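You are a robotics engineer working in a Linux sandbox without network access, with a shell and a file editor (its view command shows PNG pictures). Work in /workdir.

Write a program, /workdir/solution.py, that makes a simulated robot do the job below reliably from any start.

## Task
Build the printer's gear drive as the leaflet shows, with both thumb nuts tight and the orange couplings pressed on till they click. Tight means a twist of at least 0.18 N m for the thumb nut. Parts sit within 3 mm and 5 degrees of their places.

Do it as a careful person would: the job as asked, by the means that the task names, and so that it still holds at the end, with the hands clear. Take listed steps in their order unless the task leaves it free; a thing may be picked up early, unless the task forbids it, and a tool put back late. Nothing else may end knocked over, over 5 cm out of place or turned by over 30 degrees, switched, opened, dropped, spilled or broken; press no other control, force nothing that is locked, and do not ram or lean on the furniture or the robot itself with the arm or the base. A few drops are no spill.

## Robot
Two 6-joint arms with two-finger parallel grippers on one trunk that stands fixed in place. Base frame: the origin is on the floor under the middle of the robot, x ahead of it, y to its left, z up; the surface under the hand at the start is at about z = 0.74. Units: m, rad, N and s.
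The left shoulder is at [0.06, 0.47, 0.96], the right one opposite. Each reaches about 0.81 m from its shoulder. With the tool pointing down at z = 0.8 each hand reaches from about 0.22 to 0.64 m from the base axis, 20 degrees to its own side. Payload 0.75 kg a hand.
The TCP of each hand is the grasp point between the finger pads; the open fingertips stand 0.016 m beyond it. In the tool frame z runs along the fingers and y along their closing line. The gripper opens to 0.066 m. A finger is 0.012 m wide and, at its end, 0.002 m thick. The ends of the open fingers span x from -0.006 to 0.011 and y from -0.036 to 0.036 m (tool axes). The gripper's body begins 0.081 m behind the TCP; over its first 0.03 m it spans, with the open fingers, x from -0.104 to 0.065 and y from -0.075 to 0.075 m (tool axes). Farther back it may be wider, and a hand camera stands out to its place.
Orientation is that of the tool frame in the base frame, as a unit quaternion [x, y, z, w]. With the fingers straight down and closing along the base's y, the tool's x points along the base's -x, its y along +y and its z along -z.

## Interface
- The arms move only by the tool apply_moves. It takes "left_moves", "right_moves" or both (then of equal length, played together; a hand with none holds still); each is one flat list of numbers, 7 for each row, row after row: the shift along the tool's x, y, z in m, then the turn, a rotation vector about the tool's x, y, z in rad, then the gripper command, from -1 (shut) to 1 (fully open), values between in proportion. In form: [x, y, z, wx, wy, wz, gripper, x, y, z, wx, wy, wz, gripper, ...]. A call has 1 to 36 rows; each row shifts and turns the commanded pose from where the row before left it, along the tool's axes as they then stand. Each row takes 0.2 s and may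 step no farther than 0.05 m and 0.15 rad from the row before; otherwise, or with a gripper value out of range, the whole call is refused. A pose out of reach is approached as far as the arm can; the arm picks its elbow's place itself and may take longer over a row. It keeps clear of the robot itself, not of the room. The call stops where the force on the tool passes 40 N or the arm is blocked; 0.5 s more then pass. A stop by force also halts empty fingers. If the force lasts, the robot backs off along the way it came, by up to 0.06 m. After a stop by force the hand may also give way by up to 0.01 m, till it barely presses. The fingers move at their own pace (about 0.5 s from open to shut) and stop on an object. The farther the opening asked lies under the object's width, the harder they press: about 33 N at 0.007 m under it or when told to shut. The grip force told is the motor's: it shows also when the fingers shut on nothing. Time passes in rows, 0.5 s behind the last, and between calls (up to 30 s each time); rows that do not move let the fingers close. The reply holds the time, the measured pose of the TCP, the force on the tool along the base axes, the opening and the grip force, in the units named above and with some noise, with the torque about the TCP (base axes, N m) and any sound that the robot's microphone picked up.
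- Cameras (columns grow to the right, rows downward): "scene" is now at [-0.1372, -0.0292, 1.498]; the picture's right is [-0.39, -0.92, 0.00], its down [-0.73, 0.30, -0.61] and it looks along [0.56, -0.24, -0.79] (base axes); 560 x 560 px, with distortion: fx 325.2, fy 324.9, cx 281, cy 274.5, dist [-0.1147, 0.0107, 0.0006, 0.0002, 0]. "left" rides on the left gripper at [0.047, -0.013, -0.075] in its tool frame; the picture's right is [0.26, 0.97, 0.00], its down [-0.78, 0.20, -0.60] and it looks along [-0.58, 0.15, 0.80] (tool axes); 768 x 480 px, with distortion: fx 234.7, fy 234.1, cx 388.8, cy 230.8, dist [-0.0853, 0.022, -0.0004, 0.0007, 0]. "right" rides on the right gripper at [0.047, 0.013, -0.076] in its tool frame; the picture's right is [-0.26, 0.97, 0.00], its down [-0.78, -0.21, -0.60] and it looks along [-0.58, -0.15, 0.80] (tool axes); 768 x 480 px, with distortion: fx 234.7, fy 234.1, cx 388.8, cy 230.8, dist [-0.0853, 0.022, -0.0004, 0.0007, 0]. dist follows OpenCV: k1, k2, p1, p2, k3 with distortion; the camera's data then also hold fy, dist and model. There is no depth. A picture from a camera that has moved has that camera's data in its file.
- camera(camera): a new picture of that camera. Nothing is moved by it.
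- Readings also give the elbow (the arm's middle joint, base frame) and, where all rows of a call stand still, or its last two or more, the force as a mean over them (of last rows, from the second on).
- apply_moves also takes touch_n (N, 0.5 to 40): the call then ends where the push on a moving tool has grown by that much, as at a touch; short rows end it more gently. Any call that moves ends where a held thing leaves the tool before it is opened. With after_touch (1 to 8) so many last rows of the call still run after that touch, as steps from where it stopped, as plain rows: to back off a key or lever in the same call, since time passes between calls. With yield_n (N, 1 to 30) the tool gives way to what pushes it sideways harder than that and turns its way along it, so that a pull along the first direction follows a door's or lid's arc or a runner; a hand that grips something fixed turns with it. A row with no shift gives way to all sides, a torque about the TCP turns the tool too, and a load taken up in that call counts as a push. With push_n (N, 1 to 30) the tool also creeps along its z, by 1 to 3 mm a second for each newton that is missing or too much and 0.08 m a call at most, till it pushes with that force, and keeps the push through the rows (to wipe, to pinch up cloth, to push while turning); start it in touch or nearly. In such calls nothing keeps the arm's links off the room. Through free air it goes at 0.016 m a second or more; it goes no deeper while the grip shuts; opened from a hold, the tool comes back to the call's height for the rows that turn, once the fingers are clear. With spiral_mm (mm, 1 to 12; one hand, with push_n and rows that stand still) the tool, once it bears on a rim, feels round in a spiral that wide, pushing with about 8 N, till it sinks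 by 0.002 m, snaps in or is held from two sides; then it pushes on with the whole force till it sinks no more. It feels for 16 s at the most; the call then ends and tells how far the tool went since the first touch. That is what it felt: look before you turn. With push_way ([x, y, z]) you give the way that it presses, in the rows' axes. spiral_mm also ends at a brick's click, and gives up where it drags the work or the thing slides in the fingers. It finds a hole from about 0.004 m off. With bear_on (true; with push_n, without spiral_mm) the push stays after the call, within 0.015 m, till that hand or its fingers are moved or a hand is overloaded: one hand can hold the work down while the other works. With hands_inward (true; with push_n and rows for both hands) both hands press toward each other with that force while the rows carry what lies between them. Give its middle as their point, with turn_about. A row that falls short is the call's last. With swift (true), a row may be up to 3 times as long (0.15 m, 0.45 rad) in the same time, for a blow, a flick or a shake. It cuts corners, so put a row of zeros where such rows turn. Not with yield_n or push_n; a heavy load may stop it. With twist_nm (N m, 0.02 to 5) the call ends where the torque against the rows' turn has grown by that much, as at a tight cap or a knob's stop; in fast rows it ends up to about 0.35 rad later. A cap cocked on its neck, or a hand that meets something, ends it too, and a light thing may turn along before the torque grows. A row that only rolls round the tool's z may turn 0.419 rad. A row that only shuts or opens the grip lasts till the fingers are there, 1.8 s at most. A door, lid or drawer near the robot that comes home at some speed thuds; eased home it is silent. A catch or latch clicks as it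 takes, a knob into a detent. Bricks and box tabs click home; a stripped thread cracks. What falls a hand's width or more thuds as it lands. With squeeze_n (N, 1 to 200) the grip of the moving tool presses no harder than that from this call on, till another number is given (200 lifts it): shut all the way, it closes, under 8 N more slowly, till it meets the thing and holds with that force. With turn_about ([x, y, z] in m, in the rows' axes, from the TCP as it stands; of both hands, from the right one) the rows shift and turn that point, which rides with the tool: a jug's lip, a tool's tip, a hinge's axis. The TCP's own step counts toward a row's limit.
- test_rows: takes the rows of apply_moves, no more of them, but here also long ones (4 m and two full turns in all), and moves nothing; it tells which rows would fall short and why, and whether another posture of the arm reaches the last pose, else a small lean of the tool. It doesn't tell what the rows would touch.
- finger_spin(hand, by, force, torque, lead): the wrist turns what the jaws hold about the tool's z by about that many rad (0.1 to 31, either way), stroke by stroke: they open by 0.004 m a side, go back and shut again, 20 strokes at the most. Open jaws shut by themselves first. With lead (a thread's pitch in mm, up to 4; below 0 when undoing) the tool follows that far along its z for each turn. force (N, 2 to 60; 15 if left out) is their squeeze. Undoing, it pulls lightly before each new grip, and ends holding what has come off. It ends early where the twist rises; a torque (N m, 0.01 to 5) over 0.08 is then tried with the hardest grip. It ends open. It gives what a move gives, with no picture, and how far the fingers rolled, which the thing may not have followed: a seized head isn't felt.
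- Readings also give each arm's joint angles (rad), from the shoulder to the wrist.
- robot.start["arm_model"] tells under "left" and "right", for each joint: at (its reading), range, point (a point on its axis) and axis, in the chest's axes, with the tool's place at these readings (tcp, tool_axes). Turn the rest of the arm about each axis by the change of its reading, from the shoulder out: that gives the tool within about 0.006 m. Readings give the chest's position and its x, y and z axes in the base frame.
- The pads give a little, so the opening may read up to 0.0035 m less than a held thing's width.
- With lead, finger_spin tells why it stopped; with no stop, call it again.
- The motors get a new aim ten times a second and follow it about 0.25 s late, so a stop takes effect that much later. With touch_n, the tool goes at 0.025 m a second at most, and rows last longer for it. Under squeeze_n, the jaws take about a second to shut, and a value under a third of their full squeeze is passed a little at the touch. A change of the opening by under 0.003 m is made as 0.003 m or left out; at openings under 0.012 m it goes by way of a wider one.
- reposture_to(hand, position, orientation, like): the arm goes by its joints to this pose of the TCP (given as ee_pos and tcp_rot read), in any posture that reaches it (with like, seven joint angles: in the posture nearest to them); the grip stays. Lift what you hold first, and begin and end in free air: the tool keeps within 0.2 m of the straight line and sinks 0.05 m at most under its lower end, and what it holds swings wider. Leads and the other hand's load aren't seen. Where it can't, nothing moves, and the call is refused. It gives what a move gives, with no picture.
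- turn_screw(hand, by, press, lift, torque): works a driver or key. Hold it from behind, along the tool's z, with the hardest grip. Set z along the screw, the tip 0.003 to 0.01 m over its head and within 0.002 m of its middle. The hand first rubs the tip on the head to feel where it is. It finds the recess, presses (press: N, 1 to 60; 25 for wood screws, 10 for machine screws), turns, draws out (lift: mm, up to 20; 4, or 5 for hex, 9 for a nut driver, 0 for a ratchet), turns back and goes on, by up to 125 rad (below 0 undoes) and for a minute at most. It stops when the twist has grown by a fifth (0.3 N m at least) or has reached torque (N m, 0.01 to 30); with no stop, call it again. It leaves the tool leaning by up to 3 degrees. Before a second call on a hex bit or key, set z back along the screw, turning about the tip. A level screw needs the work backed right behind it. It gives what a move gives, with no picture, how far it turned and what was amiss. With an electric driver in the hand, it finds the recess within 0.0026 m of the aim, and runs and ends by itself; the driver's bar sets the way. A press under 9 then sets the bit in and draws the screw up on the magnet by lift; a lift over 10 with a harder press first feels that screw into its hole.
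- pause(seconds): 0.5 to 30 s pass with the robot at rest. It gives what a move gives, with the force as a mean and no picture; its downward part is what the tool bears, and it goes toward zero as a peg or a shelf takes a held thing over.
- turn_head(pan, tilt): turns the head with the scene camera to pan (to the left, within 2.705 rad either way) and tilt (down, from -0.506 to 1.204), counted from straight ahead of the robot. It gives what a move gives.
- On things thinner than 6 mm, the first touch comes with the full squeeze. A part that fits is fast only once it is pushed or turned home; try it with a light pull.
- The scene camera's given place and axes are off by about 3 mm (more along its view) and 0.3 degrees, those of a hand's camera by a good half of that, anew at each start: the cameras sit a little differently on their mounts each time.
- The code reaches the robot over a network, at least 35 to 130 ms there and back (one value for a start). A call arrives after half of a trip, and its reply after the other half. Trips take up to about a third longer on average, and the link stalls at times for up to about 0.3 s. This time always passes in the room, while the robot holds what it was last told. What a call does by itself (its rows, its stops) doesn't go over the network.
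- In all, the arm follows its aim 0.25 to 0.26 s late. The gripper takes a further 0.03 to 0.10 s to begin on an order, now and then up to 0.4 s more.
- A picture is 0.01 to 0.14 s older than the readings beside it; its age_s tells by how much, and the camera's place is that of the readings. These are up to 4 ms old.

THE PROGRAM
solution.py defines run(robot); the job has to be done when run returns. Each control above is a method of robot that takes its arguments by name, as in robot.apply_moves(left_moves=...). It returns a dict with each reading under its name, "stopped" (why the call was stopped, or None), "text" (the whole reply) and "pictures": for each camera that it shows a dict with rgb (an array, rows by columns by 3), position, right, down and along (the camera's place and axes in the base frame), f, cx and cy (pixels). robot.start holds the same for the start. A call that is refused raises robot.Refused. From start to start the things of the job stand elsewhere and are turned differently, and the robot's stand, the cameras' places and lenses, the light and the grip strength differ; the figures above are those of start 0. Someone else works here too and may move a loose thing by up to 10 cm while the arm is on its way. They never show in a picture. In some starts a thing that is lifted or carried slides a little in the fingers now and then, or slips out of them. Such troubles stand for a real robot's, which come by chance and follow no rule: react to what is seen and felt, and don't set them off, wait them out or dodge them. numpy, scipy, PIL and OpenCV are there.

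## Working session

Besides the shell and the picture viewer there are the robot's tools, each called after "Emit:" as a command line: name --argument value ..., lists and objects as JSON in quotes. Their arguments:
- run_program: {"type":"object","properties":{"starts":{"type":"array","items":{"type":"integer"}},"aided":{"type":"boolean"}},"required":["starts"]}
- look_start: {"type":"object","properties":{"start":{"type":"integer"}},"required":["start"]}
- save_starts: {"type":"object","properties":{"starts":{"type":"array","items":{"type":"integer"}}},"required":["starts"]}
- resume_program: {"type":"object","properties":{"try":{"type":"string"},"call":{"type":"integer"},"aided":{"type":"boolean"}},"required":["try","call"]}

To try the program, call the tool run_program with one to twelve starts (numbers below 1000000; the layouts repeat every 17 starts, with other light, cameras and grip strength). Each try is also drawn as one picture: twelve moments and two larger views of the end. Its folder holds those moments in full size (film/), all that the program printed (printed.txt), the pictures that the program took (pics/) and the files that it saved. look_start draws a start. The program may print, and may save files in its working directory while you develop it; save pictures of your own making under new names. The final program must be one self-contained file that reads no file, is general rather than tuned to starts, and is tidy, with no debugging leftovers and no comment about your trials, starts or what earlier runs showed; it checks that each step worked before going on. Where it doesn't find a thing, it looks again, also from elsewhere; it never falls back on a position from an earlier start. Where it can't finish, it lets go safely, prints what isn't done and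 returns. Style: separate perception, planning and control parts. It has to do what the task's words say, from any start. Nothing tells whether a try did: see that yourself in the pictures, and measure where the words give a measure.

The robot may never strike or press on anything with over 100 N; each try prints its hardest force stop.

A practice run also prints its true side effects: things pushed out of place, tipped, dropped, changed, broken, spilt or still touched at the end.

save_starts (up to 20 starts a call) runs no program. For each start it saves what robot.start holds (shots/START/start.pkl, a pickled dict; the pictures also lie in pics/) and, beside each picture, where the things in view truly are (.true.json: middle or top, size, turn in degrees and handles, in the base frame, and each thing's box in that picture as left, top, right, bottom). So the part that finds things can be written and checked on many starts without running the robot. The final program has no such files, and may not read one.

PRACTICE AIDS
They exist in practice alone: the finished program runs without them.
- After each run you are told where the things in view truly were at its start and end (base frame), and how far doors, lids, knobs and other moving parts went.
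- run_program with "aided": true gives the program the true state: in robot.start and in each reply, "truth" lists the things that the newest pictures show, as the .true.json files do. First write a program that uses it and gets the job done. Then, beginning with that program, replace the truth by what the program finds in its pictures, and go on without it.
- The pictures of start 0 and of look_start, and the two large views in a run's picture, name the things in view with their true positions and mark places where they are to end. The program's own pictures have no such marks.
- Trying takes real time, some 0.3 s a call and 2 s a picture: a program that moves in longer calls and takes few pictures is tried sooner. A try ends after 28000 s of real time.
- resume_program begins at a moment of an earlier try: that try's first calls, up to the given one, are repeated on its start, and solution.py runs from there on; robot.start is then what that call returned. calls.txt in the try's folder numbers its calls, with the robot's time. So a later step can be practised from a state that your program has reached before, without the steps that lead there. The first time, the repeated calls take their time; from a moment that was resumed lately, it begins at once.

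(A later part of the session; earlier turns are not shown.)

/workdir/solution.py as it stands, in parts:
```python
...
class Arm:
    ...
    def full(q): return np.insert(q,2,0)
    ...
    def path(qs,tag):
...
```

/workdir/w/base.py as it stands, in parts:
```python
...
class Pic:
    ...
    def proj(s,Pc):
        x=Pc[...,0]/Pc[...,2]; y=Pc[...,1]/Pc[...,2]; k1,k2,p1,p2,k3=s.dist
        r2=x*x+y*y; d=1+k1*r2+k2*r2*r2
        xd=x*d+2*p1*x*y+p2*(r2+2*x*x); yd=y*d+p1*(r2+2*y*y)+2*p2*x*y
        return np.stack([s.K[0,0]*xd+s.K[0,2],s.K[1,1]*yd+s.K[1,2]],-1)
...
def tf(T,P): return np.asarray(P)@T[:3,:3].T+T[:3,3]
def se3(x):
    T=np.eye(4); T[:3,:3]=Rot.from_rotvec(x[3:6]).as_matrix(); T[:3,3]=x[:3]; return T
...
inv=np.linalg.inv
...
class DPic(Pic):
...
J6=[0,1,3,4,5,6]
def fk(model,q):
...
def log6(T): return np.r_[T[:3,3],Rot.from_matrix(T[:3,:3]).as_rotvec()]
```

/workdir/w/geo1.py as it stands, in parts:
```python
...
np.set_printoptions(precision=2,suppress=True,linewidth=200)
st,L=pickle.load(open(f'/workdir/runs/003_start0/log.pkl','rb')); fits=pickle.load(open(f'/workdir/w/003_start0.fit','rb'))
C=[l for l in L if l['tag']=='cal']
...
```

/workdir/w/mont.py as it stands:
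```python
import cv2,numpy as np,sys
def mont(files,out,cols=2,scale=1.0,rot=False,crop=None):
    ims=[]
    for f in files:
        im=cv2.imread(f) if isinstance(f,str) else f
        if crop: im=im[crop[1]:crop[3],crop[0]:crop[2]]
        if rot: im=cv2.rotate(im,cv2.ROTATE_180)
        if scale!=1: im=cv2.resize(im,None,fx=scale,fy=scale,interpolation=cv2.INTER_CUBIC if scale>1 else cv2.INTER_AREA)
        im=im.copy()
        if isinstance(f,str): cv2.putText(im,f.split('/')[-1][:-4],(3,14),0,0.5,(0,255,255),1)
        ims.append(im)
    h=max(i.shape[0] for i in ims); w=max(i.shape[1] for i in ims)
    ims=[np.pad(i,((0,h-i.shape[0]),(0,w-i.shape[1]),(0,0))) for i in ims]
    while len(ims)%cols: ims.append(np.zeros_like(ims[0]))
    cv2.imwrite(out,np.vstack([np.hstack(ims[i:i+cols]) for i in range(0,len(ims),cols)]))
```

```bash
cd /workdir; cat > w/an1.py <<'E'
import sys; sys.path.insert(0,'/workdir/w')
from base import *
np.set_printoptions(precision=1,suppress=True,linewidth=200)
ims=[]
for run in ['005_start0','005_start11']:
    am,rec=pickle.load(open(f'/workdir/runs/{run}/log.pkl','rb')); m=am['right']
    def fine(r):
        q=np.array(r['right_joint angles'])[J6]; R=Rot.from_quat(r['right_tcp_rot'])
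        def f(x):
            A,B,T=fk(m,np.insert(x,2,0)); return np.r_[(x-q)/3e-4,(T[:3,3]-r['right_ee_pos'])/5e-5,(Rot.from_matrix(T[:3,:3])*R.inv()).as_rotvec()/6e-4]
        return least_squares(f,q).x
    Q=np.array([fine(r) for t,q,r in rec]); Cq=np.array([q for t,q,r in rec]); tags=[t for t,q,r in rec]
    im=np.full((300,1560,3),255,np.uint8); k=[i for i,t in enumerate(tags) if t in('sweep','rest')]
    for j in range(6):
        pts=np.c_[j*260+130+(Cq[k,j]-Cq[k,j].mean())*4000,150-(Q[k,j]-Cq[k,j])*8000].astype(np.int32)
        cv2.polylines(im,[pts],False,(200,0,0)); cv2.line(im,(j*260,150),(j*260+250,150),(0,0,0))
        for p in pts: cv2.circle(im,tuple(p),2,(0,0,255),-1)
        for y in(-80,80): cv2.line(im,(j*260,150+y),(j*260+250,150+y),(200,200,200))
    ims.append(im)
    for t in dict.fromkeys(tags):
        k=[i for i,x in enumerate(tags) if x==t]; e=(Q[k]-Cq[k])*1e3
        P=np.array([np.array(rec[i][2]['right_ee_pos'])-fk(m,np.insert(Cq[i],2,0))[2][:3,3] for i in k])*1e3
        print(t,'mrad mean',e.mean(0),'sd',e.std(0),'mm',P.mean(0),P.std(0))
    k=[i for i,x in enumerate(tags) if x=='rand']
    im=np.full((300,1560,3),255,np.uint8)
    for j in range(6):
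        cv2.line(im,(j*260,150),(j*260+250,150),(0,0,0)); cv2.line(im,(j*260+130,50),(j*260+130,250),(0,0,0))
        for i in k: cv2.circle(im,(int(j*260+130+(Cq[i,j]-Q[i-1,j])*3000),int(150-(Q[i,j]-Cq[i,j])*8000)),2,(0,0,255),-1)
    ims.append(im)
cv2.imwrite('/workdir/w/a.png',np.vstack(ims))
E
python3 w/an1.py
```

```text
sweep mrad mean [0.4 4.3 1.4 4.2 1.5 0.3] sd [ 2.8 11.7  4.6  3.   3.6  3.1] mm [-1.4  0.4 -2.4] [2.9 0.8 6.1]
rest mrad mean [ 3.2 17.5  1.8  6.5  3.9  5.7] sd [0.5 1.8 2.1 0.2 0.9 0.1] mm [-3.8  1.  -8.6] [0.7 0.1 1.4]
off mrad mean [-0.6  3.   7.7  6.3 -2.1 -4.1] sd [ 1.8 13.8  7.   5.1  3.6  4.4] mm [-2.4 -0.3 -3.5] [1.8 1.2 6.2]
dither0.025_10 mrad mean [ 1.4  5.7  5.6  4.1 -1.7  1.6] sd [0.9 4.9 1.5 1.5 2.7 1.9] mm [-2.4  0.3 -4.2] [0.5 0.4 2. ]
dither0.02_20 mrad mean [-1.2  2.3  9.6  7.4 -4.1 -4.5] sd [1.2 3.9 2.6 1.7 3.3 1.7] mm [-2.6 -0.5 -3.7] [0.7 1.  2.2]
dither0.012_8 mrad mean [-1.2  0.6 12.3  4.2 -2.7 -1.4] sd [0.7 2.9 2.3 1.7 1.9 2.5] mm [-3.2 -1.5 -3.7] [0.8 0.9 1.7]
rand mrad mean [ 0.1 -1.4 15.   4.8 -3.6 -2.6] sd [ 2.7 11.2  7.1  3.3  4.3  3.8] mm [-3.9 -1.1 -3.5] [2.2 1.7 5.3]
sweep mrad mean [ 0.4  4.9 -2.1 -1.7  1.   1. ] sd [ 3.  11.3  5.   3.   3.6  2.7] mm [ 0.2 -0.  -1.8] [3.4 0.7 6.3]
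rest mrad mean [ 4.3 18.7 -0.7 -2.   4.7  2.6] sd [0.5 2.  2.1 0.2 0.5 0.1] mm [-2.8  0.4 -8.5] [1.  0.2 1.4]
off mrad mean [ 0.2  4.   4.1  0.1 -1.2 -1.7] sd [ 2.1 13.3  6.6  3.5  3.   3.8] mm [-1.2 -0.5 -3. ] [2.  1.4 6.5]
dither0.025_10 mrad mean [ 0.9  6.6  1.1 -1.1 -2.8  0.9] sd [1.2 5.3 2.3 1.5 2.  2.1] mm [-0.4  0.  -3.3] [0.5 0.6 2. ]
dither0.02_20 mrad mean [ 0.2  3.1  5.9 -0.7 -1.7 -0.6] sd [0.6 4.8 0.9 2.5 1.7 2.3] mm [-1.6 -0.9 -3.1] [0.3 0.6 2. ]
dither0.012_8 mrad mean [-0.1  1.3  9.8 -0.5 -1.2 -0.1] sd [0.8 4.1 3.5 2.1 2.  1.4] mm [-2.6 -1.5 -3.3] [1.4 0.7 2.5]
rand mrad mean [ 1.4 -1.   9.3 -1.2 -1.6 -0. ] sd [ 2.7 10.8  7.   2.6  4.3  3.8] mm [-2.4 -0.8 -2.2] [2.4 1.7 5.7]
```

View /workdir/w/a.png

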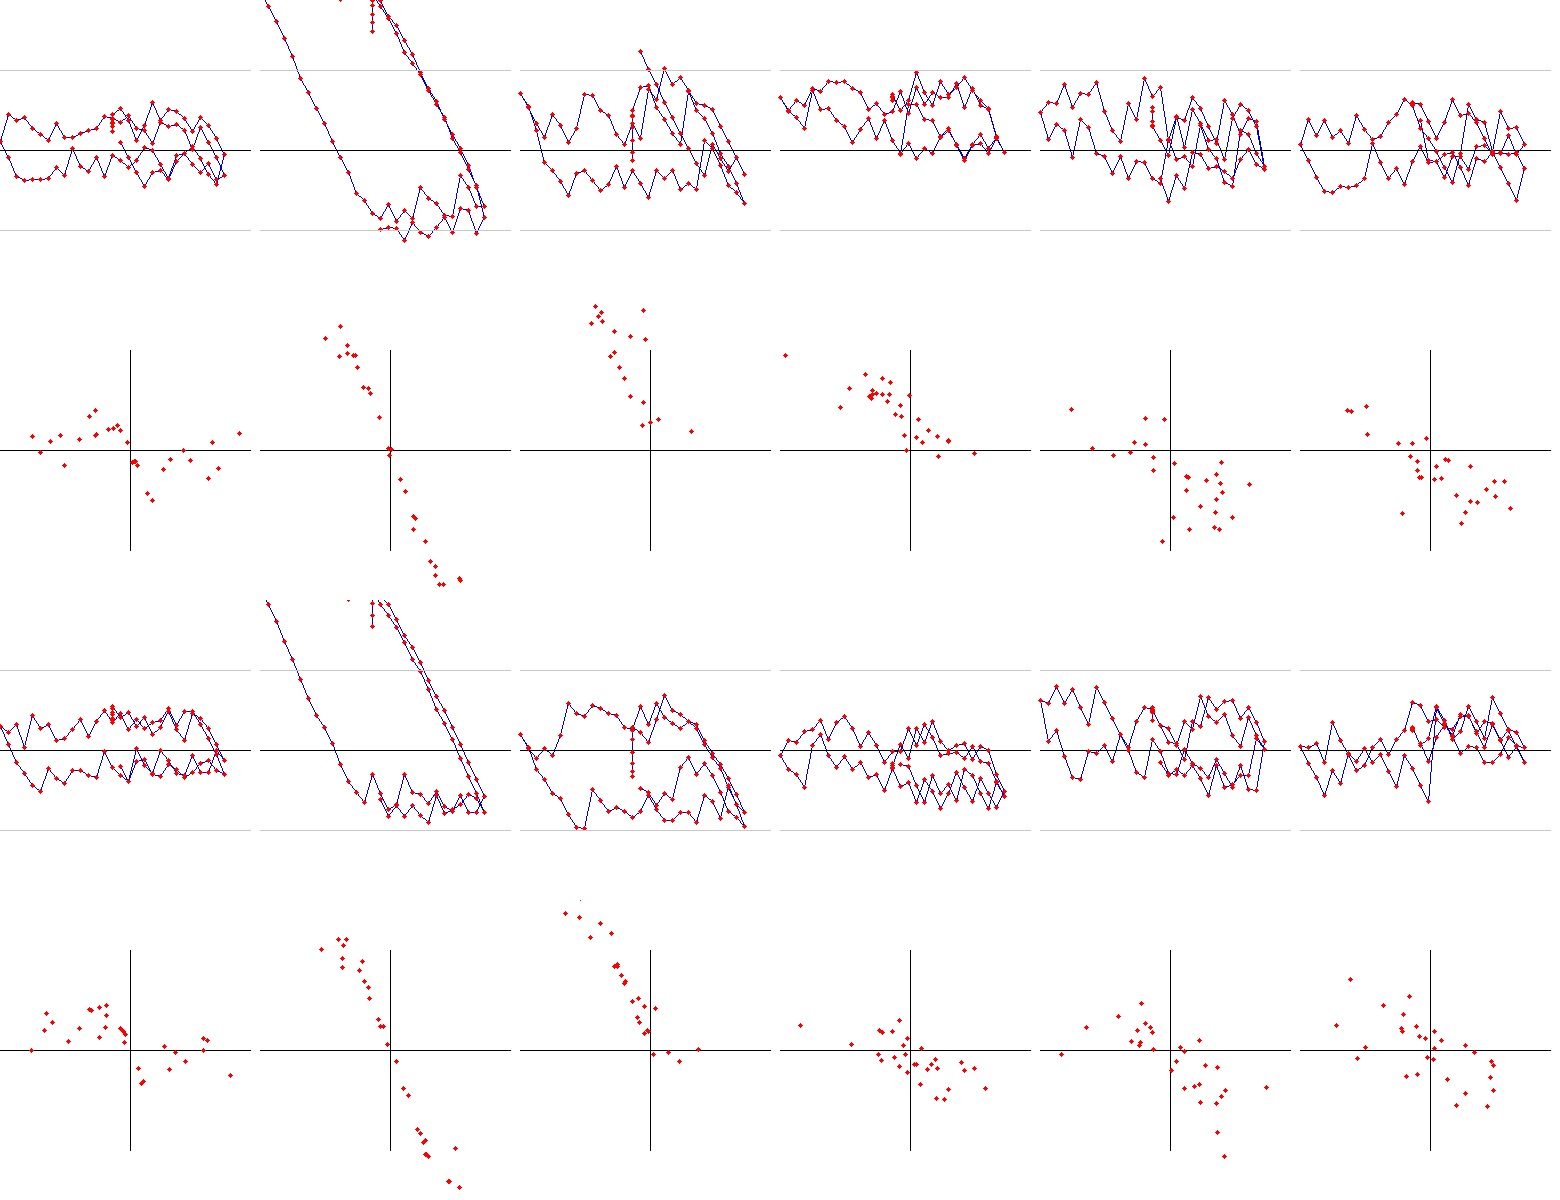

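```bash
cd /workdir; cat > w/an2.py <<'E'
import sys; sys.path.insert(0,'/workdir/w')
from base import *
np.set_printoptions(precision=1,suppress=True,linewidth=200)
ims=[]
for run in ['005_start0','005_start11']:
    am,rec=pickle.load(open(f'/workdir/runs/{run}/log.pkl','rb')); m=am['right']
    def fine(r):
        q=np.array(r['right_joint angles'])[J6]; R=Rot.from_quat(r['right_tcp_rot'])
        def f(x):
            A,B,T=fk(m,np.insert(x,2,0)); return np.r_[(x-q)/3e-4,(T[:3,3]-r['right_ee_pos'])/5e-5,(Rot.from_matrix(T[:3,:3])*R.inv()).as_rotvec()/6e-4]
        return least_squares(f,q).x
    Q=np.array([fine(r) for t,q,r in rec]); Cq=np.array([q for t,q,r in rec]); tags=[t for t,q,r in rec]
    tau=[]
    for q,(t,c,r) in zip(Q,rec):
        A,B,T=fk(m,np.insert(q,2,0)); tau.append([a@(np.cross(T[:3,3]-b,r['right_wrist_force'])+r['right_wrist_torque']) for a,b in zip(A,B)])
    tau=np.array(tau); e=Q-Cq
    im=np.full((300,1560,3),255,np.uint8)
    for j in range(6):
        k=np.polyfit(tau[:,j],e[:,j]*1e3,1); print(j,k,'res',np.std(np.polyval(k,tau[:,j])-e[:,j]*1e3).round(2),'tau max',abs(tau[:,j]).max().round(2))
        for a,b,t in zip(tau[:,j],e[:,j],tags): cv2.circle(im,(int(j*260+130+a/abs(tau[:,j]).max()*120),int(150-b*6000)),2,(0,0,255) if t=='sweep' else (255,0,0),-1)
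    ims.append(im)
    if run.endswith('11'):
        for i in list(range(10,36))+list(range(82,90)): print(i,(Cq[i]-Cq[0])*1e3,(Q[i]-Cq[0])*1e3,np.round(tau[i]*10,1))
cv2.imwrite('/workdir/w/a.png',np.vstack(ims))
E
python3 w/an2.py
```

```text
0 [2.5 0.2] res 2.54 tau max 0.68
1 [5.9 0.5] res 7.78 tau max 3.36
2 [1.5 5.7] res 6.93 tau max 4.84
3 [10.5  4.7] res 2.88 tau max 0.39
4 [ 0.1 -0.3] res 4.3 tau max 3.56
5 [40.7 -0.8] res 3.4 tau max 0.12
0 [3.7 0.7] res 2.6 tau max 0.78
1 [5.4 1.5] res 7.11 tau max 3.45
2 [1.6 1.9] res 6.43 tau max 5.08
3 [ 8.2 -1.3] res 2.58 tau max 0.44
4 [1.  0.4] res 3.64 tau max 3.61
5 [22.6  0.4] res 2.95 tau max 0.1
10 [20. 20. 20. 20. 20. 20.] [18.3 13.2 14.7 14.5 16.8 19.5] [ 0.4 -8.   4.2  0.   4.  -0.2]
11 [22. 22. 22. 22. 22. 22.] [20.6 16.4 14.3 14.7 18.8 23.5] [  1.6 -15.6  -7.7   0.3  -0.7  -0.3]
12 [24. 24. 24. 24. 24. 24.] [21.5 18.  15.6 19.9 25.5 24.5] [ -4.8 -10.4   1.8  -3.2   3.7  -0.2]
13 [26. 26. 26. 26. 26. 26.] [22.9 18.2 16.4 20.2 26.1 24.4] [ -1.3 -23.3 -20.7  -1.5  -4.   -0.8]
14 [24. 24. 24. 24. 24. 24.] [23.4 18.5 17.2 20.1 25.8 24.5] [ -2.7 -13.1  -1.1  -2.    3.2  -0.2]
15 [22. 22. 22. 22. 22. 22.] [23.4 18.7 17.4 20.3 26.  24.5] [ 1.2 -4.2  7.7  1.6  6.   0.2]
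16 [20. 20. 20. 20. 20. 20.] [23.2 18.9 17.6 18.5 20.4 21.3] [  1.4  -8.5 -15.3   2.   -5.1   0.4]
17 [18. 18. 18. 18. 18. 18.] [22.9 19.4 17.1 18.4 19.9 21.3] [ 0.8  6.1 17.2  1.1  7.6  0.4]
18 [16. 16. 16. 16. 16. 16.] [20.8 19.4 16.7 14.9 20.5 19.6] [-1.2  6.8 16.   0.7  8.2  0.3]
19 [14. 14. 14. 14. 14. 14.] [17.  19.1 16.7 13.7 17.4 16.1] [-1.4 14.1 16.6  0.4  8.   0.4]
20 [12. 12. 12. 12. 12. 12.] [17.2 19.6 15.5 11.6 16.2 16.3] [ 0.5 18.6 24.2  1.2  9.4  0.2]
21 [10. 10. 10. 10. 10. 10.] [13.7 19.8 12.7  9.3 16.7 14.2] [-0.2 22.8 32.5  1.1 14.3  0.7]
22 [8. 8. 8. 8. 8. 8.] [11.5 19.3 11.3  9.5 10.6 10.5] [ 0.5 21.  19.9  0.   5.8  0.3]
23 [6. 6. 6. 6. 6. 6.] [ 8.7 19.5 10.1  9.2  9.5  8.8] [ 1.5 18.5 14.9  0.   5.2  0.2]
24 [4. 4. 4. 4. 4. 4.] [ 7.8 19.3  9.8  4.6  4.6  7.8] [ 0.8 24.4  9.2  1.3 -2.5  0.2]
25 [2. 2. 2. 2. 2. 2.] [ 4.6 18.8  5.2  4.6  4.7  5.6] [ 0.6 28.1 22.   1.8  1.9  0.6]
26 [ 0.  0.  0. -0.  0.  0.] [ 4.5 18.2  5.4 -0.2  3.   5.5] [ 1.5 21.2  2.3  2.1 -5.6  0.9]
27 [-2. -2. -2. -2. -2. -2.] [ 1.5 18.3  0.6 -2.2  3.   3.9] [ 1.3 25.7  7.4  2.1 -5.4  0.6]
28 [-4. -4. -4. -4. -4. -4.] [ 0.9 18.1 -1.1 -5.6  1.4 -1.6] [ 0.4 34.5 18.5  1.6 -3.8  0.6]
29 [-6. -6. -6. -6. -6. -6.] [-2.5 14.6 -1.7 -5.5 -2.5 -4.6] [ 1.4 25.2  4.1  1.2 -7.   0.6]
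30 [-8. -8. -8. -8. -8. -8.] [-6.3 10.9 -3.4 -5.8 -7.7 -8.6] [  6.8  15.8 -14.4   2.8 -15.2   0.1]
31 [-10. -10. -10. -10. -10. -10.] [-6.2 11.3 -4.8 -9.6 -8.  -8.6] [ 2.7 29.1 10.8  2.1 -4.8  0.2]
32 [-12. -12. -12. -12. -12. -12.] [ -9.5   7.4  -6.4  -9.3  -8.1 -11.7] [-1.9 24.4  4.5 -0.6 -5.1  0.3]
33 [-14. -14. -14. -14. -14. -14.] [-12.6   8.1  -9.8  -9.8  -8.1 -15.9] [ 1.2 28.7 16.9  0.9 -0.2  0.1]
34 [-16. -16. -16. -16. -16. -16.] [-14.8   6.4 -11.4 -12.6  -8.2 -18.5] [ 5.6 32.3 15.6  2.  -0.2  0.2]
35 [-18. -18. -18. -18. -18. -18.] [-14.9   1.5 -12.2 -16.7 -14.9 -18.6] [-0.  24.5  6.3  1.7 -3.6  0.5]
82 [ 0.  0.  0. -0.  0.  0.] [ 4.  19.4  2.2  0.7  3.   0.5] [ 3.9 24.2  8.8  2.8 -4.   0.7]
83 [-2. -2. -2. -2. -2. -2.] [ 3.5 19.5  0.8 -3.9  3.   0.8] [ 4.3 30.7 17.7  3.2  0.2  0.6]
84 [-2. -2. -2. -2. -2. -2.] [ 3.2 19.1  0.5 -3.7  2.9  0.8] [ 3.  29.6 18.   2.5  0.4  0.4]
85 [-2. -2. -2. -2. -2. -2.] [ 2.7 18.6 -0.6 -4.1  3.3  0.7] [ 1.2 26.  10.4  2.  -3.5  0.8]
86 [-2. -2. -2. -2. -2. -2.] [ 2.4 17.9 -2.3 -3.9  2.8  0.6] [ 0.9 21.7  8.4  1.5 -3.   0.3]
87 [-2. -2. -2. -2. -2. -2.] [ 2.  16.3 -3.7 -4.2  2.8  0.5] [-7.1 18.5  5.  -1.3 -4.   0.6]
88 [-2. -2. -2. -2. -2. -2.] [ 1.7 14.8 -4.7 -4.1  2.7  0.5] [-0.2  9.6 -5.   0.9 -6.8  0.4]
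89 [-2. -2. -2. -2. -2. -2.] [ 1.8 13.5 -5.3 -4.1  1.7  0.5] [ 2.4 12.  -3.7  1.7 -7.1  0.5]
```

View /workdir/w/a.png

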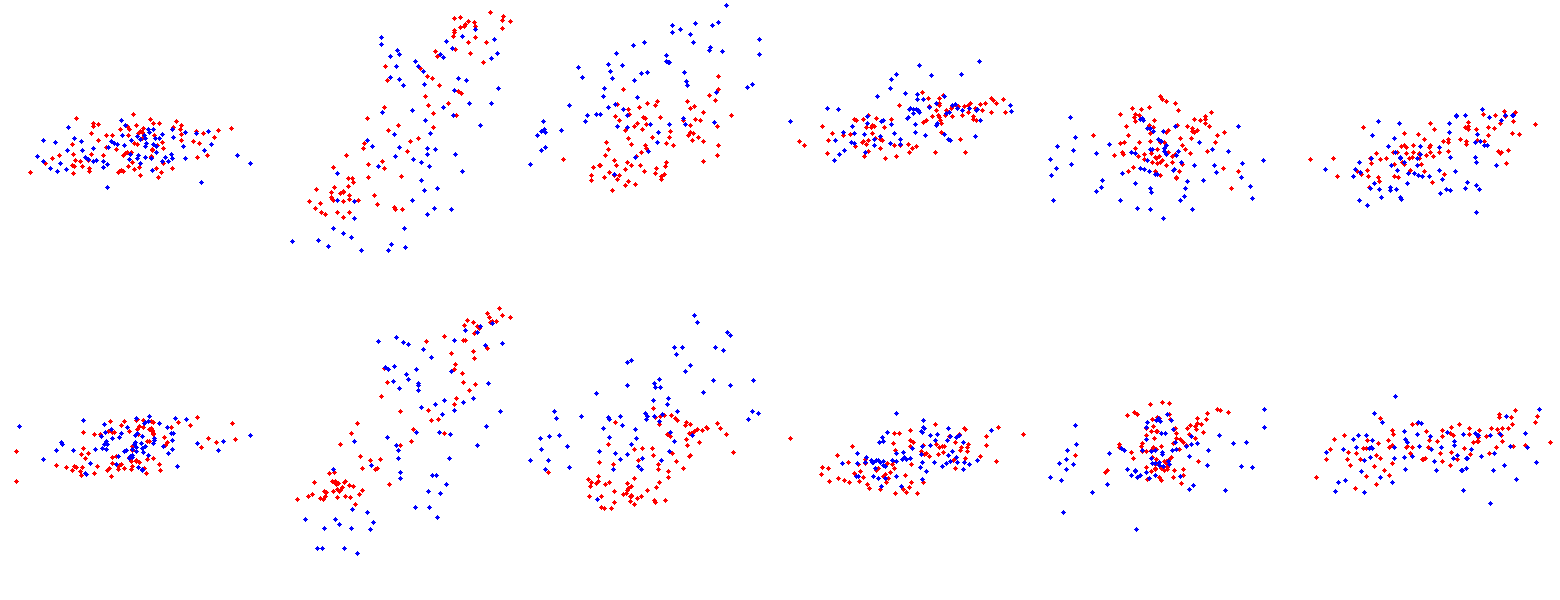

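```bash
cd /workdir; python3 - <<'E'
import sys; sys.path.insert(0,'/workdir/w')
from base import *
from mont import mont
st,L=pickle.load(open(f'/workdir/runs/003_start0/log.pkl','rb'))
ims=[]
for l in L:
    if l['tag']=='fing':
        im=(255*(l['pic']['rgb'][...,::-1]/255.)**0.55).astype(np.uint8).copy(); print(l['read']['right_width'])
        for x in range(0,768,50): cv2.putText(im,str(x),(x,10),0,0.3,(0,0,255)); cv2.line(im,(x,12),(x,18),(0,0,255))
        for y in range(50,480,50): cv2.putText(im,str(y),(8,y+3),0,0.3,(0,0,255)); cv2.line(im,(0,y),(6,y),(0,0,255))
        ims.append(im)
mont([ims[i] for i in (0,2,4,5)],'w/a.png')
E
```

```text
0.0659
0.0529
0.04
0.0259
0.013
0.0
```

View /workdir/w/a.png

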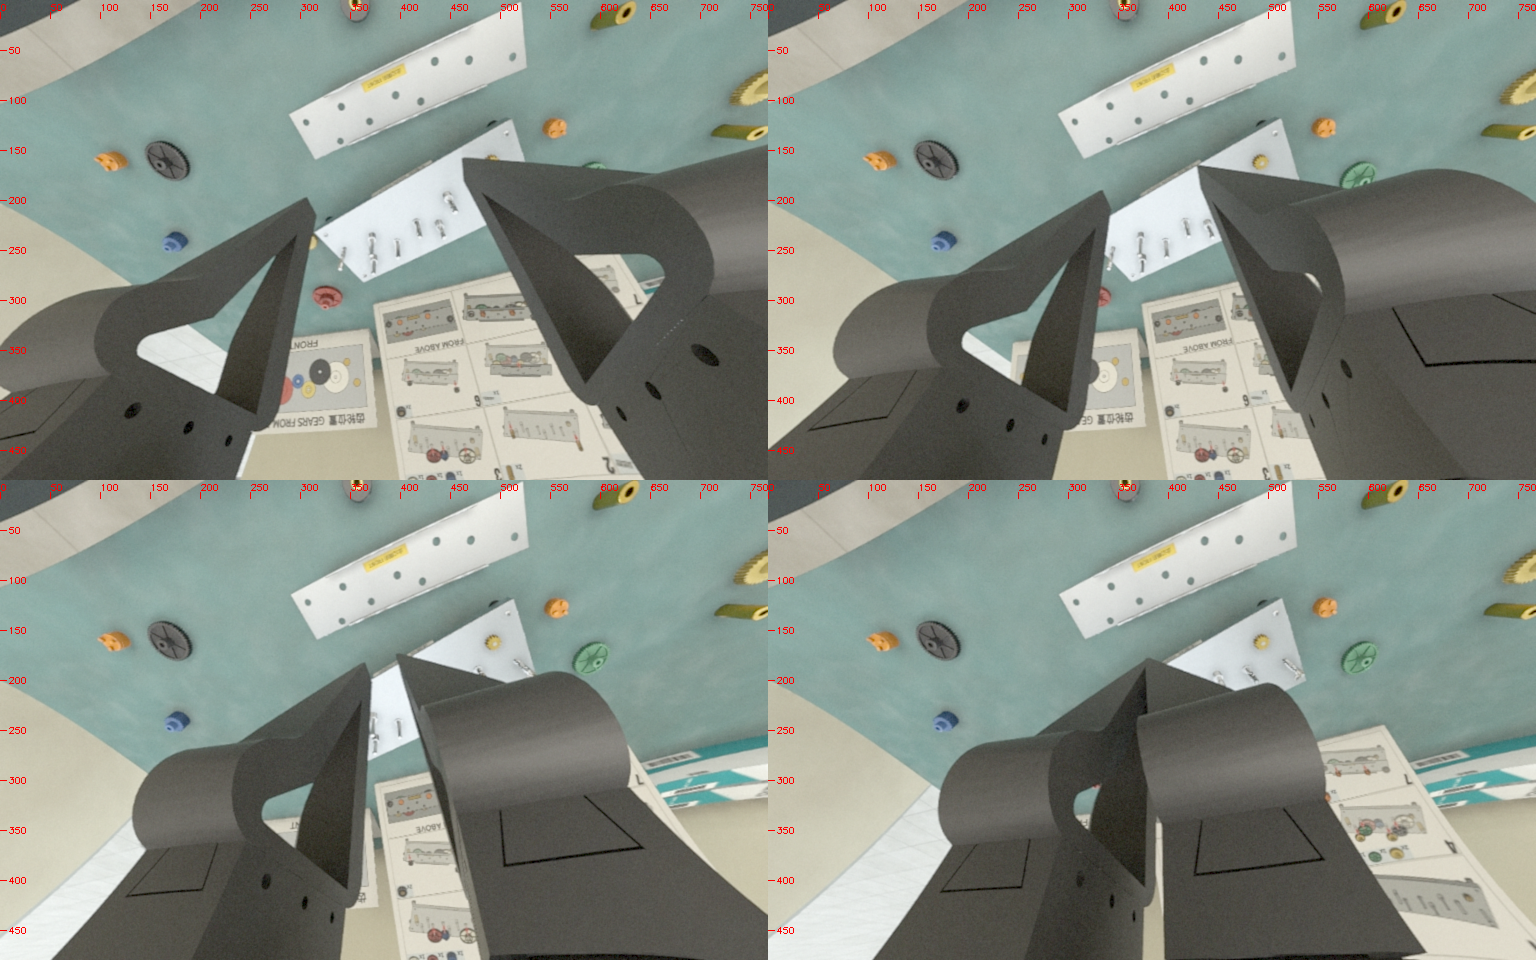

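```bash
cd /workdir; python3 - <<'E'
import sys; sys.path.insert(0,'/workdir/w')
from base import *
from mont import mont
np.set_printoptions(precision=2,suppress=True,linewidth=200)
for side in ('left','right'):
    Ms=[]
    for i in range(17):
        st=pickle.load(open(f'shots/{i}/start.pkl','rb')); m=st['arm_model'][side]
        T=np.eye(4); T[:3,:3]=np.array(m['tool_axes']).T; T[:3,3]=np.array(m['tcp'])+st['chest position']
        p=DPic(st['pictures'][side]); Ms.append(log6(inv(T)@p.T))
        if i<3: print(p.K[[0,1,0,1],[0,1,2,2]],p.dist*100)
    Ms=np.array(Ms)*1e3; print(side,Ms.mean(0),Ms.std(0))
ims=[]
for i in (0,1,3,4,8,15):
    st=pickle.load(open(f'shots/{i}/start.pkl','rb'))
    im=(255*(st['pictures']['right']['rgb'][...,::-1]/255.)**0.6).astype(np.uint8)
    ims.append(np.hstack([im[175:235,275:335],im[140:200,440:500]]))
mont(ims,'w/a.png',cols=3,scale=4)
E
```

```text
[234.7 234.1 388.8 230.8] [-8.53  2.2  -0.04  0.07  0.  ]
[234.7 234.1 388.8 230.8] [-8.53  2.2  -0.04  0.07  0.  ]
[234.7 234.1 388.8 230.8] [-8.53  2.2  -0.04  0.07  0.  ]
left [  47.1   -12.5   -75.73 -544.   -418.69 1263.92] [0.25 0.28 0.17 0.88 0.83 0.78]
[234.7 234.1 388.8 230.8] [-8.53  2.2  -0.04  0.07  0.  ]
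[234.7 234.1 388.8 230.8] [-8.53  2.2  -0.04  0.07  0.  ]
[234.7 234.1 388.8 230.8] [-8.53  2.2  -0.04  0.07  0.  ]
right [  47.15   12.41  -75.26 -448.61 -582.61 1758.93] [0.41 0.53 0.18 1.15 0.82 0.89]
```

View /workdir/w/a.png

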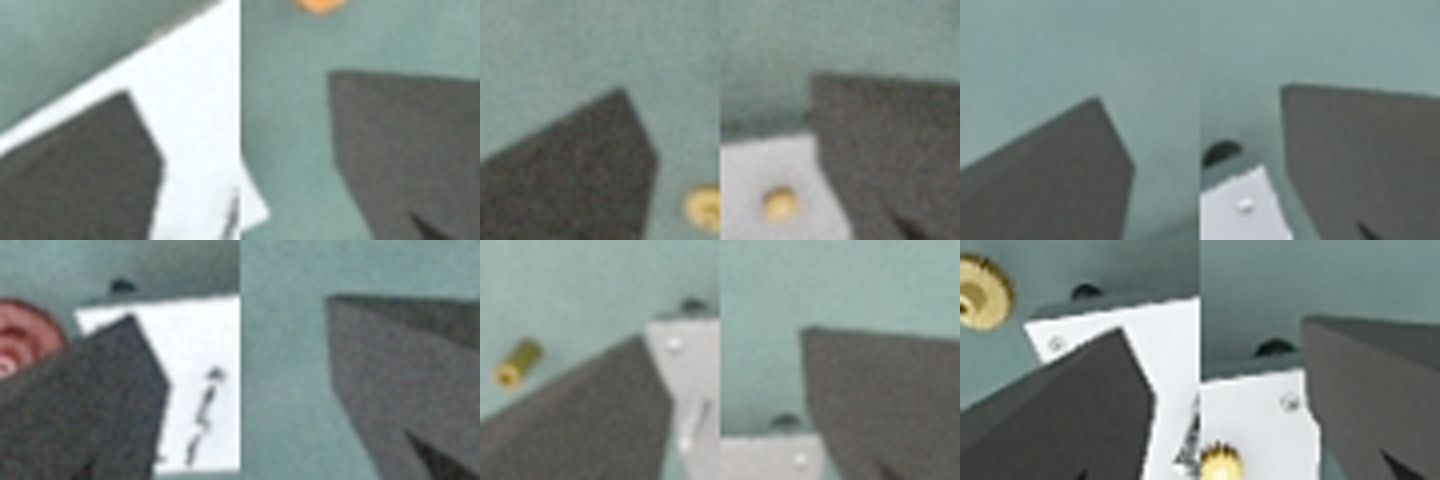

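```bash
cd /workdir; cat > w/fing.py <<'E'
import sys; sys.path.insert(0,'/workdir/w')
from base import *
from mont import mont
np.set_printoptions(precision=2,suppress=True,linewidth=200)
MOUNT={'left':se3(np.array([47.1,-12.5,-75.73,-544.,-418.69,1263.92])*1e-3),'right':se3(np.array([47.15,12.41,-75.26,-448.61,-582.61,1758.93])*1e-3)}
data=[]
for i in range(17):
    st=pickle.load(open(f'shots/{i}/start.pkl','rb'))
    for side in MOUNT: data.append((DPic(st['pictures'][side]),side,st[side+'_width'],2*i+(side=='right')))
for run,i in (('003_start0',0),('003_start11',11)):
    st,L=pickle.load(open(f'runs/{run}/log.pkl','rb'))
    for l in L:
        if l['tag']=='fing' and l['read']['right_width']>0.01: data.append((DPic(l['pic']),'right',l['read']['right_width'],2*i+1))
p=data[1][0]; M=MOUNT['right']
def tri(obs):
    f=lambda x:np.ravel([p.proj(tf(inv(M),np.array([x[0],s*(w/2+x[1]),x[2]])))-uv for s,w,uv in obs])
    r=least_squares(f,[0.01,0.003,0.]); return r.x*1e3,np.abs(r.fun).max().round(1)
if __name__=='__main__':
    print('tip front',tri([(-1,.066,(306,197)),(1,.066,(462,158)),(-1,.04,(334,190)),(1,.04,(429,166)),(-1,.013,(364,182)),(1,.013,(396,174))]))
    print('tip back',tri([(-1,.066,(316,215)),(1,.066,(464,180)),(-1,.04,(342,208)),(1,.04,(433,188)),(-1,.013,(371,200))]))
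    print('inner top',tri([(-1,.066,(257,415)),(1,.066,(586,384)),(-1,.04,(298,413)),(1,.04,(523,391)),(-1,.013,(347,410))]))
    print('kink',tri([(-1,.066,(213,317)),(1,.066,(574,255)),(-1,.04,(263,316)),(1,.04,(500,265))]))
    print('front kink',tri([(-1,.066,(143,287)),(1,.066,(657,174)),(-1,.04,(190,274)),(1,.04,(575,188))]))
    print('sq1',tri([(-1,.013,(127,416)),(1,.013,(643,368)),(-1,0,(173,411)),(1,0,(556,376))]))
    print('sq2',tri([(-1,.013,(203,410)),(1,.013,(505,385)),(-1,0,(255,406)),(1,0,(427,395))]))
    print('neck outer',tri([(-1,.013,(146,370)),(1,.013,(627,307)),(-1,0,(187,364)),(1,0,(546,315)),(-1,.04,(80,378))]))
    print('neck inner',tri([(-1,.013,(243,360)),(1,.013,(446,340)),(-1,0,(296,358)),(1,0,(388,339)),(-1,.04,(172,368)),(1,.04,(576,313))]))
E
python3 w/fing.py
```

```text
tip front (array([11.82, -0.86,  9.19]), np.float64(3.2))
tip back (array([ 3.08, -1.1 ,  8.77]), np.float64(3.2))
inner top (array([-12.69,   5.68, -58.47]), np.float64(5.4))
kink (array([ 13.86,   3.55, -47.25]), np.float64(6.2))
front kink (array([ 24.58,  15.86, -43.94]), np.float64(4.5))
sq1 (array([ 22.26,  21.2 , -67.56]), np.float64(3.4))
sq2 (array([ 22.16,   9.74, -67.56]), np.float64(3.7))
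neck outer (array([ 22.7 ,  23.36, -62.21]), np.float64(7.8))
neck inner (array([ 22.76,   5.79, -62.4 ]), np.float64(6.5))
```

```bash
cd /workdir; cat > w/fing2.py <<'E'
from fing import *
# segments per finger: outer-front edge, tip end, inner-back edge; points (x,y,z) in mm
X=np.array([[20,9,-22],[11.8,-0.9,9.2],[3.1,-1.1,8.8],[-3,1.5,-18]])*1e-3
def pts(X,s,w): return np.c_[X[:,0],s*(w/2+X[:,1]),X[:,2]]
def measure(p,side,w,d,X,rng):
    F=cv2.GaussianBlur(p.rgb.astype(np.float32).mean(2),(0,0),0.7); out=[]
    for s in(-1,1):
        V=tf(inv(MOUNT[side]),pts(X,s,w)-d); cen=p.proj(V.mean(0))
        for k in range(3):
            if k>0 and w<0.03: continue
            t=np.linspace(.2,.9,14) if k==0 else np.linspace(.2,.8,7) if k==1 else np.linspace(.1,.8,14)
            P=V[k]+t[:,None]*(V[k+1]-V[k]); uv=p.proj(P); tt=p.proj(P+1e-3*(V[k+1]-V[k]))-uv
            n=np.c_[tt[:,1],-tt[:,0]]; n/=np.linalg.norm(n,axis=1)[:,None]; n*=np.sign(((uv-cen)*n).sum(1).sum())
            ss=np.arange(-rng-1,rng+1.01,.5); Q=uv[:,None]+ss[None,:,None]*n[:,None]
            pr=map_coordinates(F,[Q[...,1],Q[...,0]],order=1); g=(pr[:,4:]-pr[:,:-4])*(pr[:,:-4]<75); ss=ss[2:-2]
            j=np.clip(g.argmax(1),1,len(ss)-2); i=np.arange(len(j)); a,b,c=g[i,j-1],g[i,j],g[i,j+1]
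            ok=(b>12)&(b>=a)&(b>=c)&(a>0)&(c>0)&(pr[i,j+4]<140); dd=ss[j]+.25*(a-c)/np.minimum(a-2*b+c,-1e-6)
            for r in p.ray((uv+dd[:,None]*n)[ok]) if ok.any() else []: out.append((s,k,w,*(MOUNT[side][:3,:3]@r/np.linalg.norm(r)),*MOUNT[side][:3,3]))
    return np.array(out)
D=np.zeros((34,3)); ws=np.array([1.])
for rng in(8,5,3,2):
    O=[];I=[]
    for p,side,w,i in data:
        o=measure(p,side,w*ws[0],D[i],X,rng); o[:,2]=w; O.append(o); I+=[i]*len(o)
    O=np.vstack(O); I=np.array(I); k=O[:,1].astype(int)
    def res(x):
        Xn=x[:12].reshape(4,3); Dn=x[12:114].reshape(34,3)
        def P(j): return np.c_[Xn[j,0],O[:,0]*(O[:,2]*x[114]/2+Xn[j,1]),Xn[j,2]]-O[:,6:9]-Dn[I]
        n=np.cross(P(k),P(k+1)); n/=np.linalg.norm(n,axis=1)[:,None]
        return np.r_[(n*O[:,3:6]).sum(1)*234,Dn.ravel()*100,Dn.mean(0)*1e5,(Xn[0,2]+.022)*1e4,(Xn[3,2]+.018)*1e4,(x[114]-1)*1e4]
    r=least_squares(res,np.r_[X.ravel(),D.ravel(),ws],loss='cauchy',f_scale=max(.3,rng/5),x_scale=1e-3,max_nfev=25)
    X=r.x[:12].reshape(4,3); D=r.x[12:114].reshape(34,3); ws=r.x[114:]
    print(len(O),np.median(abs(r.fun[:len(O)])),X.ravel()*1e3,ws,D[::2].mean(0)*1e3,D.std(0)*1e3)
print(D[[1,23]]*1e3)
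for w in np.unique(O[:,2].round(3)):
    m=O[:,2].round(3)==w; print(w,[round(np.median(r.fun[:len(O)][m&(k==j)&(O[:,0]==s)]),2) for s in(-1,1) for j in range(3) if (m&(k==j)&(O[:,0]==s)).any()])
E
cd /workdir; PYTHONPATH=w python3 w/fing2.py
```

```text
Traceback (most recent call last):
  File "/workdir/w/fing2.py", line 1, in <module>
    from fing import *
  File "/workdir/w/fing.py", line 2, in <module>
    from base import *
  File "/workdir/w/base.py", line 1, in <module>
    import cv2,numpy as np,json
ModuleNotFoundError: No module named 'cv2'
```

```bash
cd /workdir; python3 w/fing2.py
```

```text
Traceback (most recent call last):
  File "/workdir/w/fing2.py", line 24, in <module>
    o=measure(p,side,w*ws[0],D[i],X,rng); o[:,2]=w; O.append(o); I+=[i]*len(o)
                                          ~^^^^^
IndexError: too many indices for array: array is 1-dimensional, but 2 were indexed
```

```bash
cd /workdir; sed -i 's/    return np.array(out)/    return np.array(out).reshape(-1,9)/' w/fing2.py; cat >> w/fing2.py <<'E'
ims=[]
for p,side,w,i in [data[j] for j in (0,1,2,4,36,38)]:
    im=cv2.resize((255*(p.bgr/255.)**.6).astype(np.uint8),None,fx=2,fy=2)
    for s in(-1,1): cv2.polylines(im,[(p.proj(tf(inv(MOUNT[side]),pts(X,s,w*ws[0])-D[i]))*2+1).astype(np.int32)],False,(0,0,255))
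    ims.append(im[260:620,480:1080])
mont(ims,'w/a.png',cols=3,scale=0.85)
E
python3 w/fing2.py
```

```text
1809 0.15196863108871106 [ 15.81  19.43 -22.     9.08   0.27  15.69  -0.79  -0.11  14.43 -12.33   3.15 -18.  ] [1.] [-0.41 -0.24  1.08] [1.59 1.32 3.08]
2021 0.12539561339456928 [ 16.08  18.81 -22.     9.07   0.25  16.02  -0.7   -0.24  14.78 -12.69   3.14 -18.  ] [1.] [-0.41 -0.55  0.76] [1.69 2.17 4.  ]
2001 0.11849022325749337 [ 15.88  18.77 -22.     9.03   0.21  15.53  -0.77  -0.25  14.37 -12.65   3.1  -18.  ] [1.] [-0.31 -0.53  1.14] [1.83 2.17 3.33]
1994 0.10869611810426383 [ 15.85  18.86 -22.     9.02   0.2   15.57  -0.79  -0.27  14.44 -12.66   3.06 -18.  ] [1.] [-0.27 -0.53  0.99] [1.66 2.05 3.05]
[[-1.24  1.15  1.31]
 [-0.9   1.75  0.3 ]]
0.013 [np.float64(0.04), np.float64(0.3)]
0.026 [np.float64(0.01), np.float64(0.0)]
0.04 [np.float64(0.06), np.float64(-0.13), np.float64(-0.05), np.float64(-0.24), np.float64(0.07), np.float64(-0.27)]
0.053 [np.float64(-0.0), np.float64(-0.02), np.float64(0.06), np.float64(-0.11), np.float64(-0.01), np.float64(-0.13)]
0.066 [np.float64(0.01), np.float64(0.02), np.float64(-0.01), np.float64(0.04), np.float64(0.06), np.float64(-0.0)]
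```

View /workdir/w/a.png

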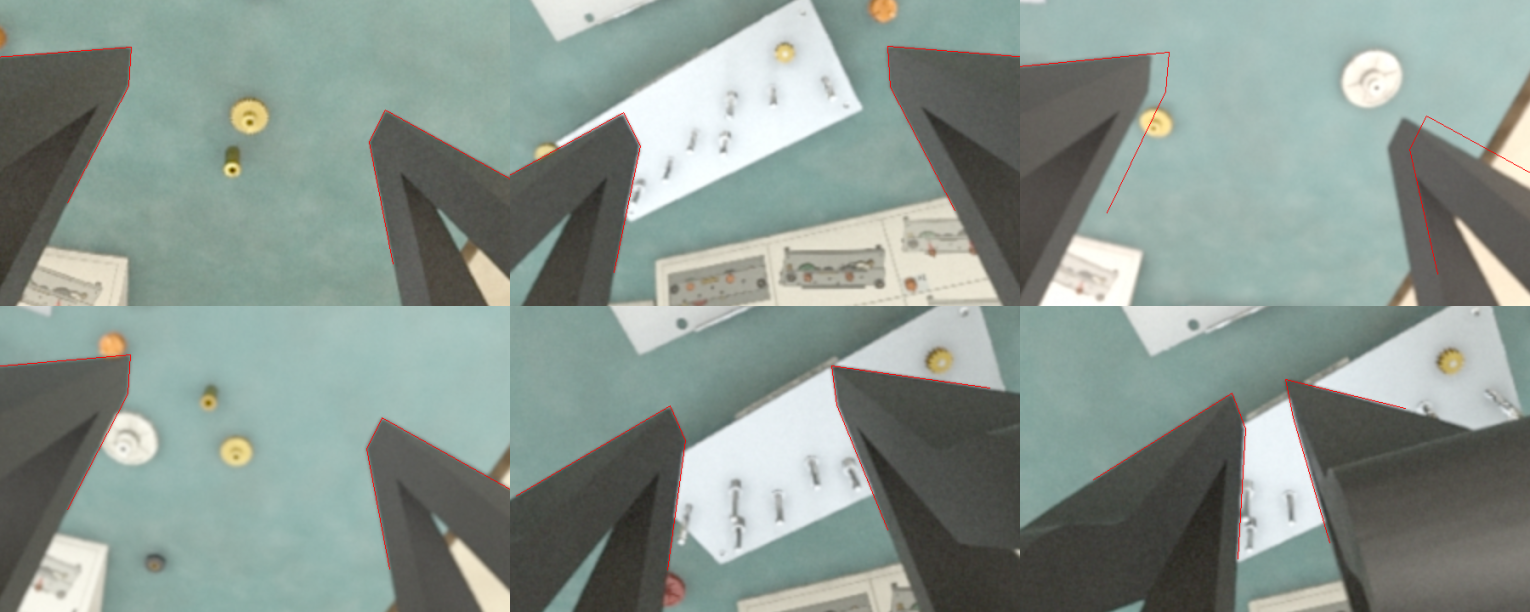

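```bash
cd /workdir; cat > w/fing3.py <<'E'
from fing import *
from scipy.optimize import minimize
st,L=pickle.load(open(f'runs/003_start0/log.pkl','rb'))
Ls=[l for l in L if l['tag']=='fing']; D=np.array([-1.24,1.15,1.31])*1e-3
pics=[DPic(l['pic']) for l in Ls]; ws=[l['read']['right_width'] for l in Ls]
def hull(p,V):
    i,j=np.triu_indices(len(V),1); P=np.vstack([V,(V[i]+V[j])/2]); P=tf(inv(MOUNT['right']),P-D); P[:,2]=np.maximum(P[:,2],0.003)
    r=np.hypot(P[:,0],P[:,1])/P[:,2]; P[:,:2]*=np.minimum(1,2.3/r)[:,None]
    return cv2.convexHull(p.proj(P).astype(np.int32))
def box(z,x0,x1,y0,y1): return [[x,y,z] for x in(x0,x1) for y in(y0,y1)]
def pieces(a):
    blade=box(15.6,-1,9,0,.3)+[[-12.7,3,-18],[-12.7,15,-18]]+box(-38,-18,a[0],3,a[1])[2:]+box(-38,a[2],a[2],4,a[1])
    t=np.arange(8)*np.pi/4
    kn=[[a[3]+a[5]*np.cos(k),y,a[4]+a[5]*np.sin(k)] for k in t for y in(a[6],a[7])]
    base=box(-38,a[2],a[0]*.8,4,a[1]*.9)+box(-62,a[8],a[9],a[10],a[11])
    root=box(-62,a[8],a[9],a[10],a[11])+box(-78,a[8],a[9],a[10],a[12])
    return [np.array(x)*1e-3 for x in(blade,kn,base,root)]
def render(p,w,a):
    m=np.zeros((480,768),np.uint8)
    for s in(-1,1):
        for V in pieces(a): cv2.fillConvexPoly(m,hull(p,np.c_[V[:,0],s*(w/2+V[:,1]),V[:,2]]),1)
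    return m
Ms=[]
for p in pics:
    b=cv2.blur(p.rgb,(3,3)).astype(int); m=((b.max(2)<95)&(b.max(2)-b.min(2)<14)).astype(np.uint8); m[:150]=0
    m=cv2.morphologyEx(m,cv2.MORPH_OPEN,np.ones((5,5))); Ms.append(m)
def cost(a): return sum(((m>r)*3+(r>m)).sum() for m,r in((m,render(p,w,a)) for m,p,w in zip(Ms,pics,ws)))
a=np.array([19,26,-18,18,-52,10,5,25,-16,23,5,24,24.])
r=minimize(cost,a,method='Powell',options=dict(maxiter=4,xtol=.2)); a=r.x; print(a,r.fun)
ims=[]
for p,w in list(zip(pics,ws))[::2][:3]+[(pics[3],ws[3])]:
    im=(255*(p.bgr/255.)**.6).astype(np.uint8).copy(); cv2.drawContours(im,cv2.findContours(render(p,w,a),cv2.RETR_LIST,1)[0],-1,(0,0,255)); ims.append(im)
mont(ims,'w/a.png',scale=.8)
E
time python3 w/fing3.py
```

```text
[ 18.37  26.41 -20.01  18.61 -51.29   9.58  15.24  25.97 -23.79  22.1    8.    24.2   24.99] 86154
real	0m3.539s
user	0m3.128s
sys	0m0.480s
```

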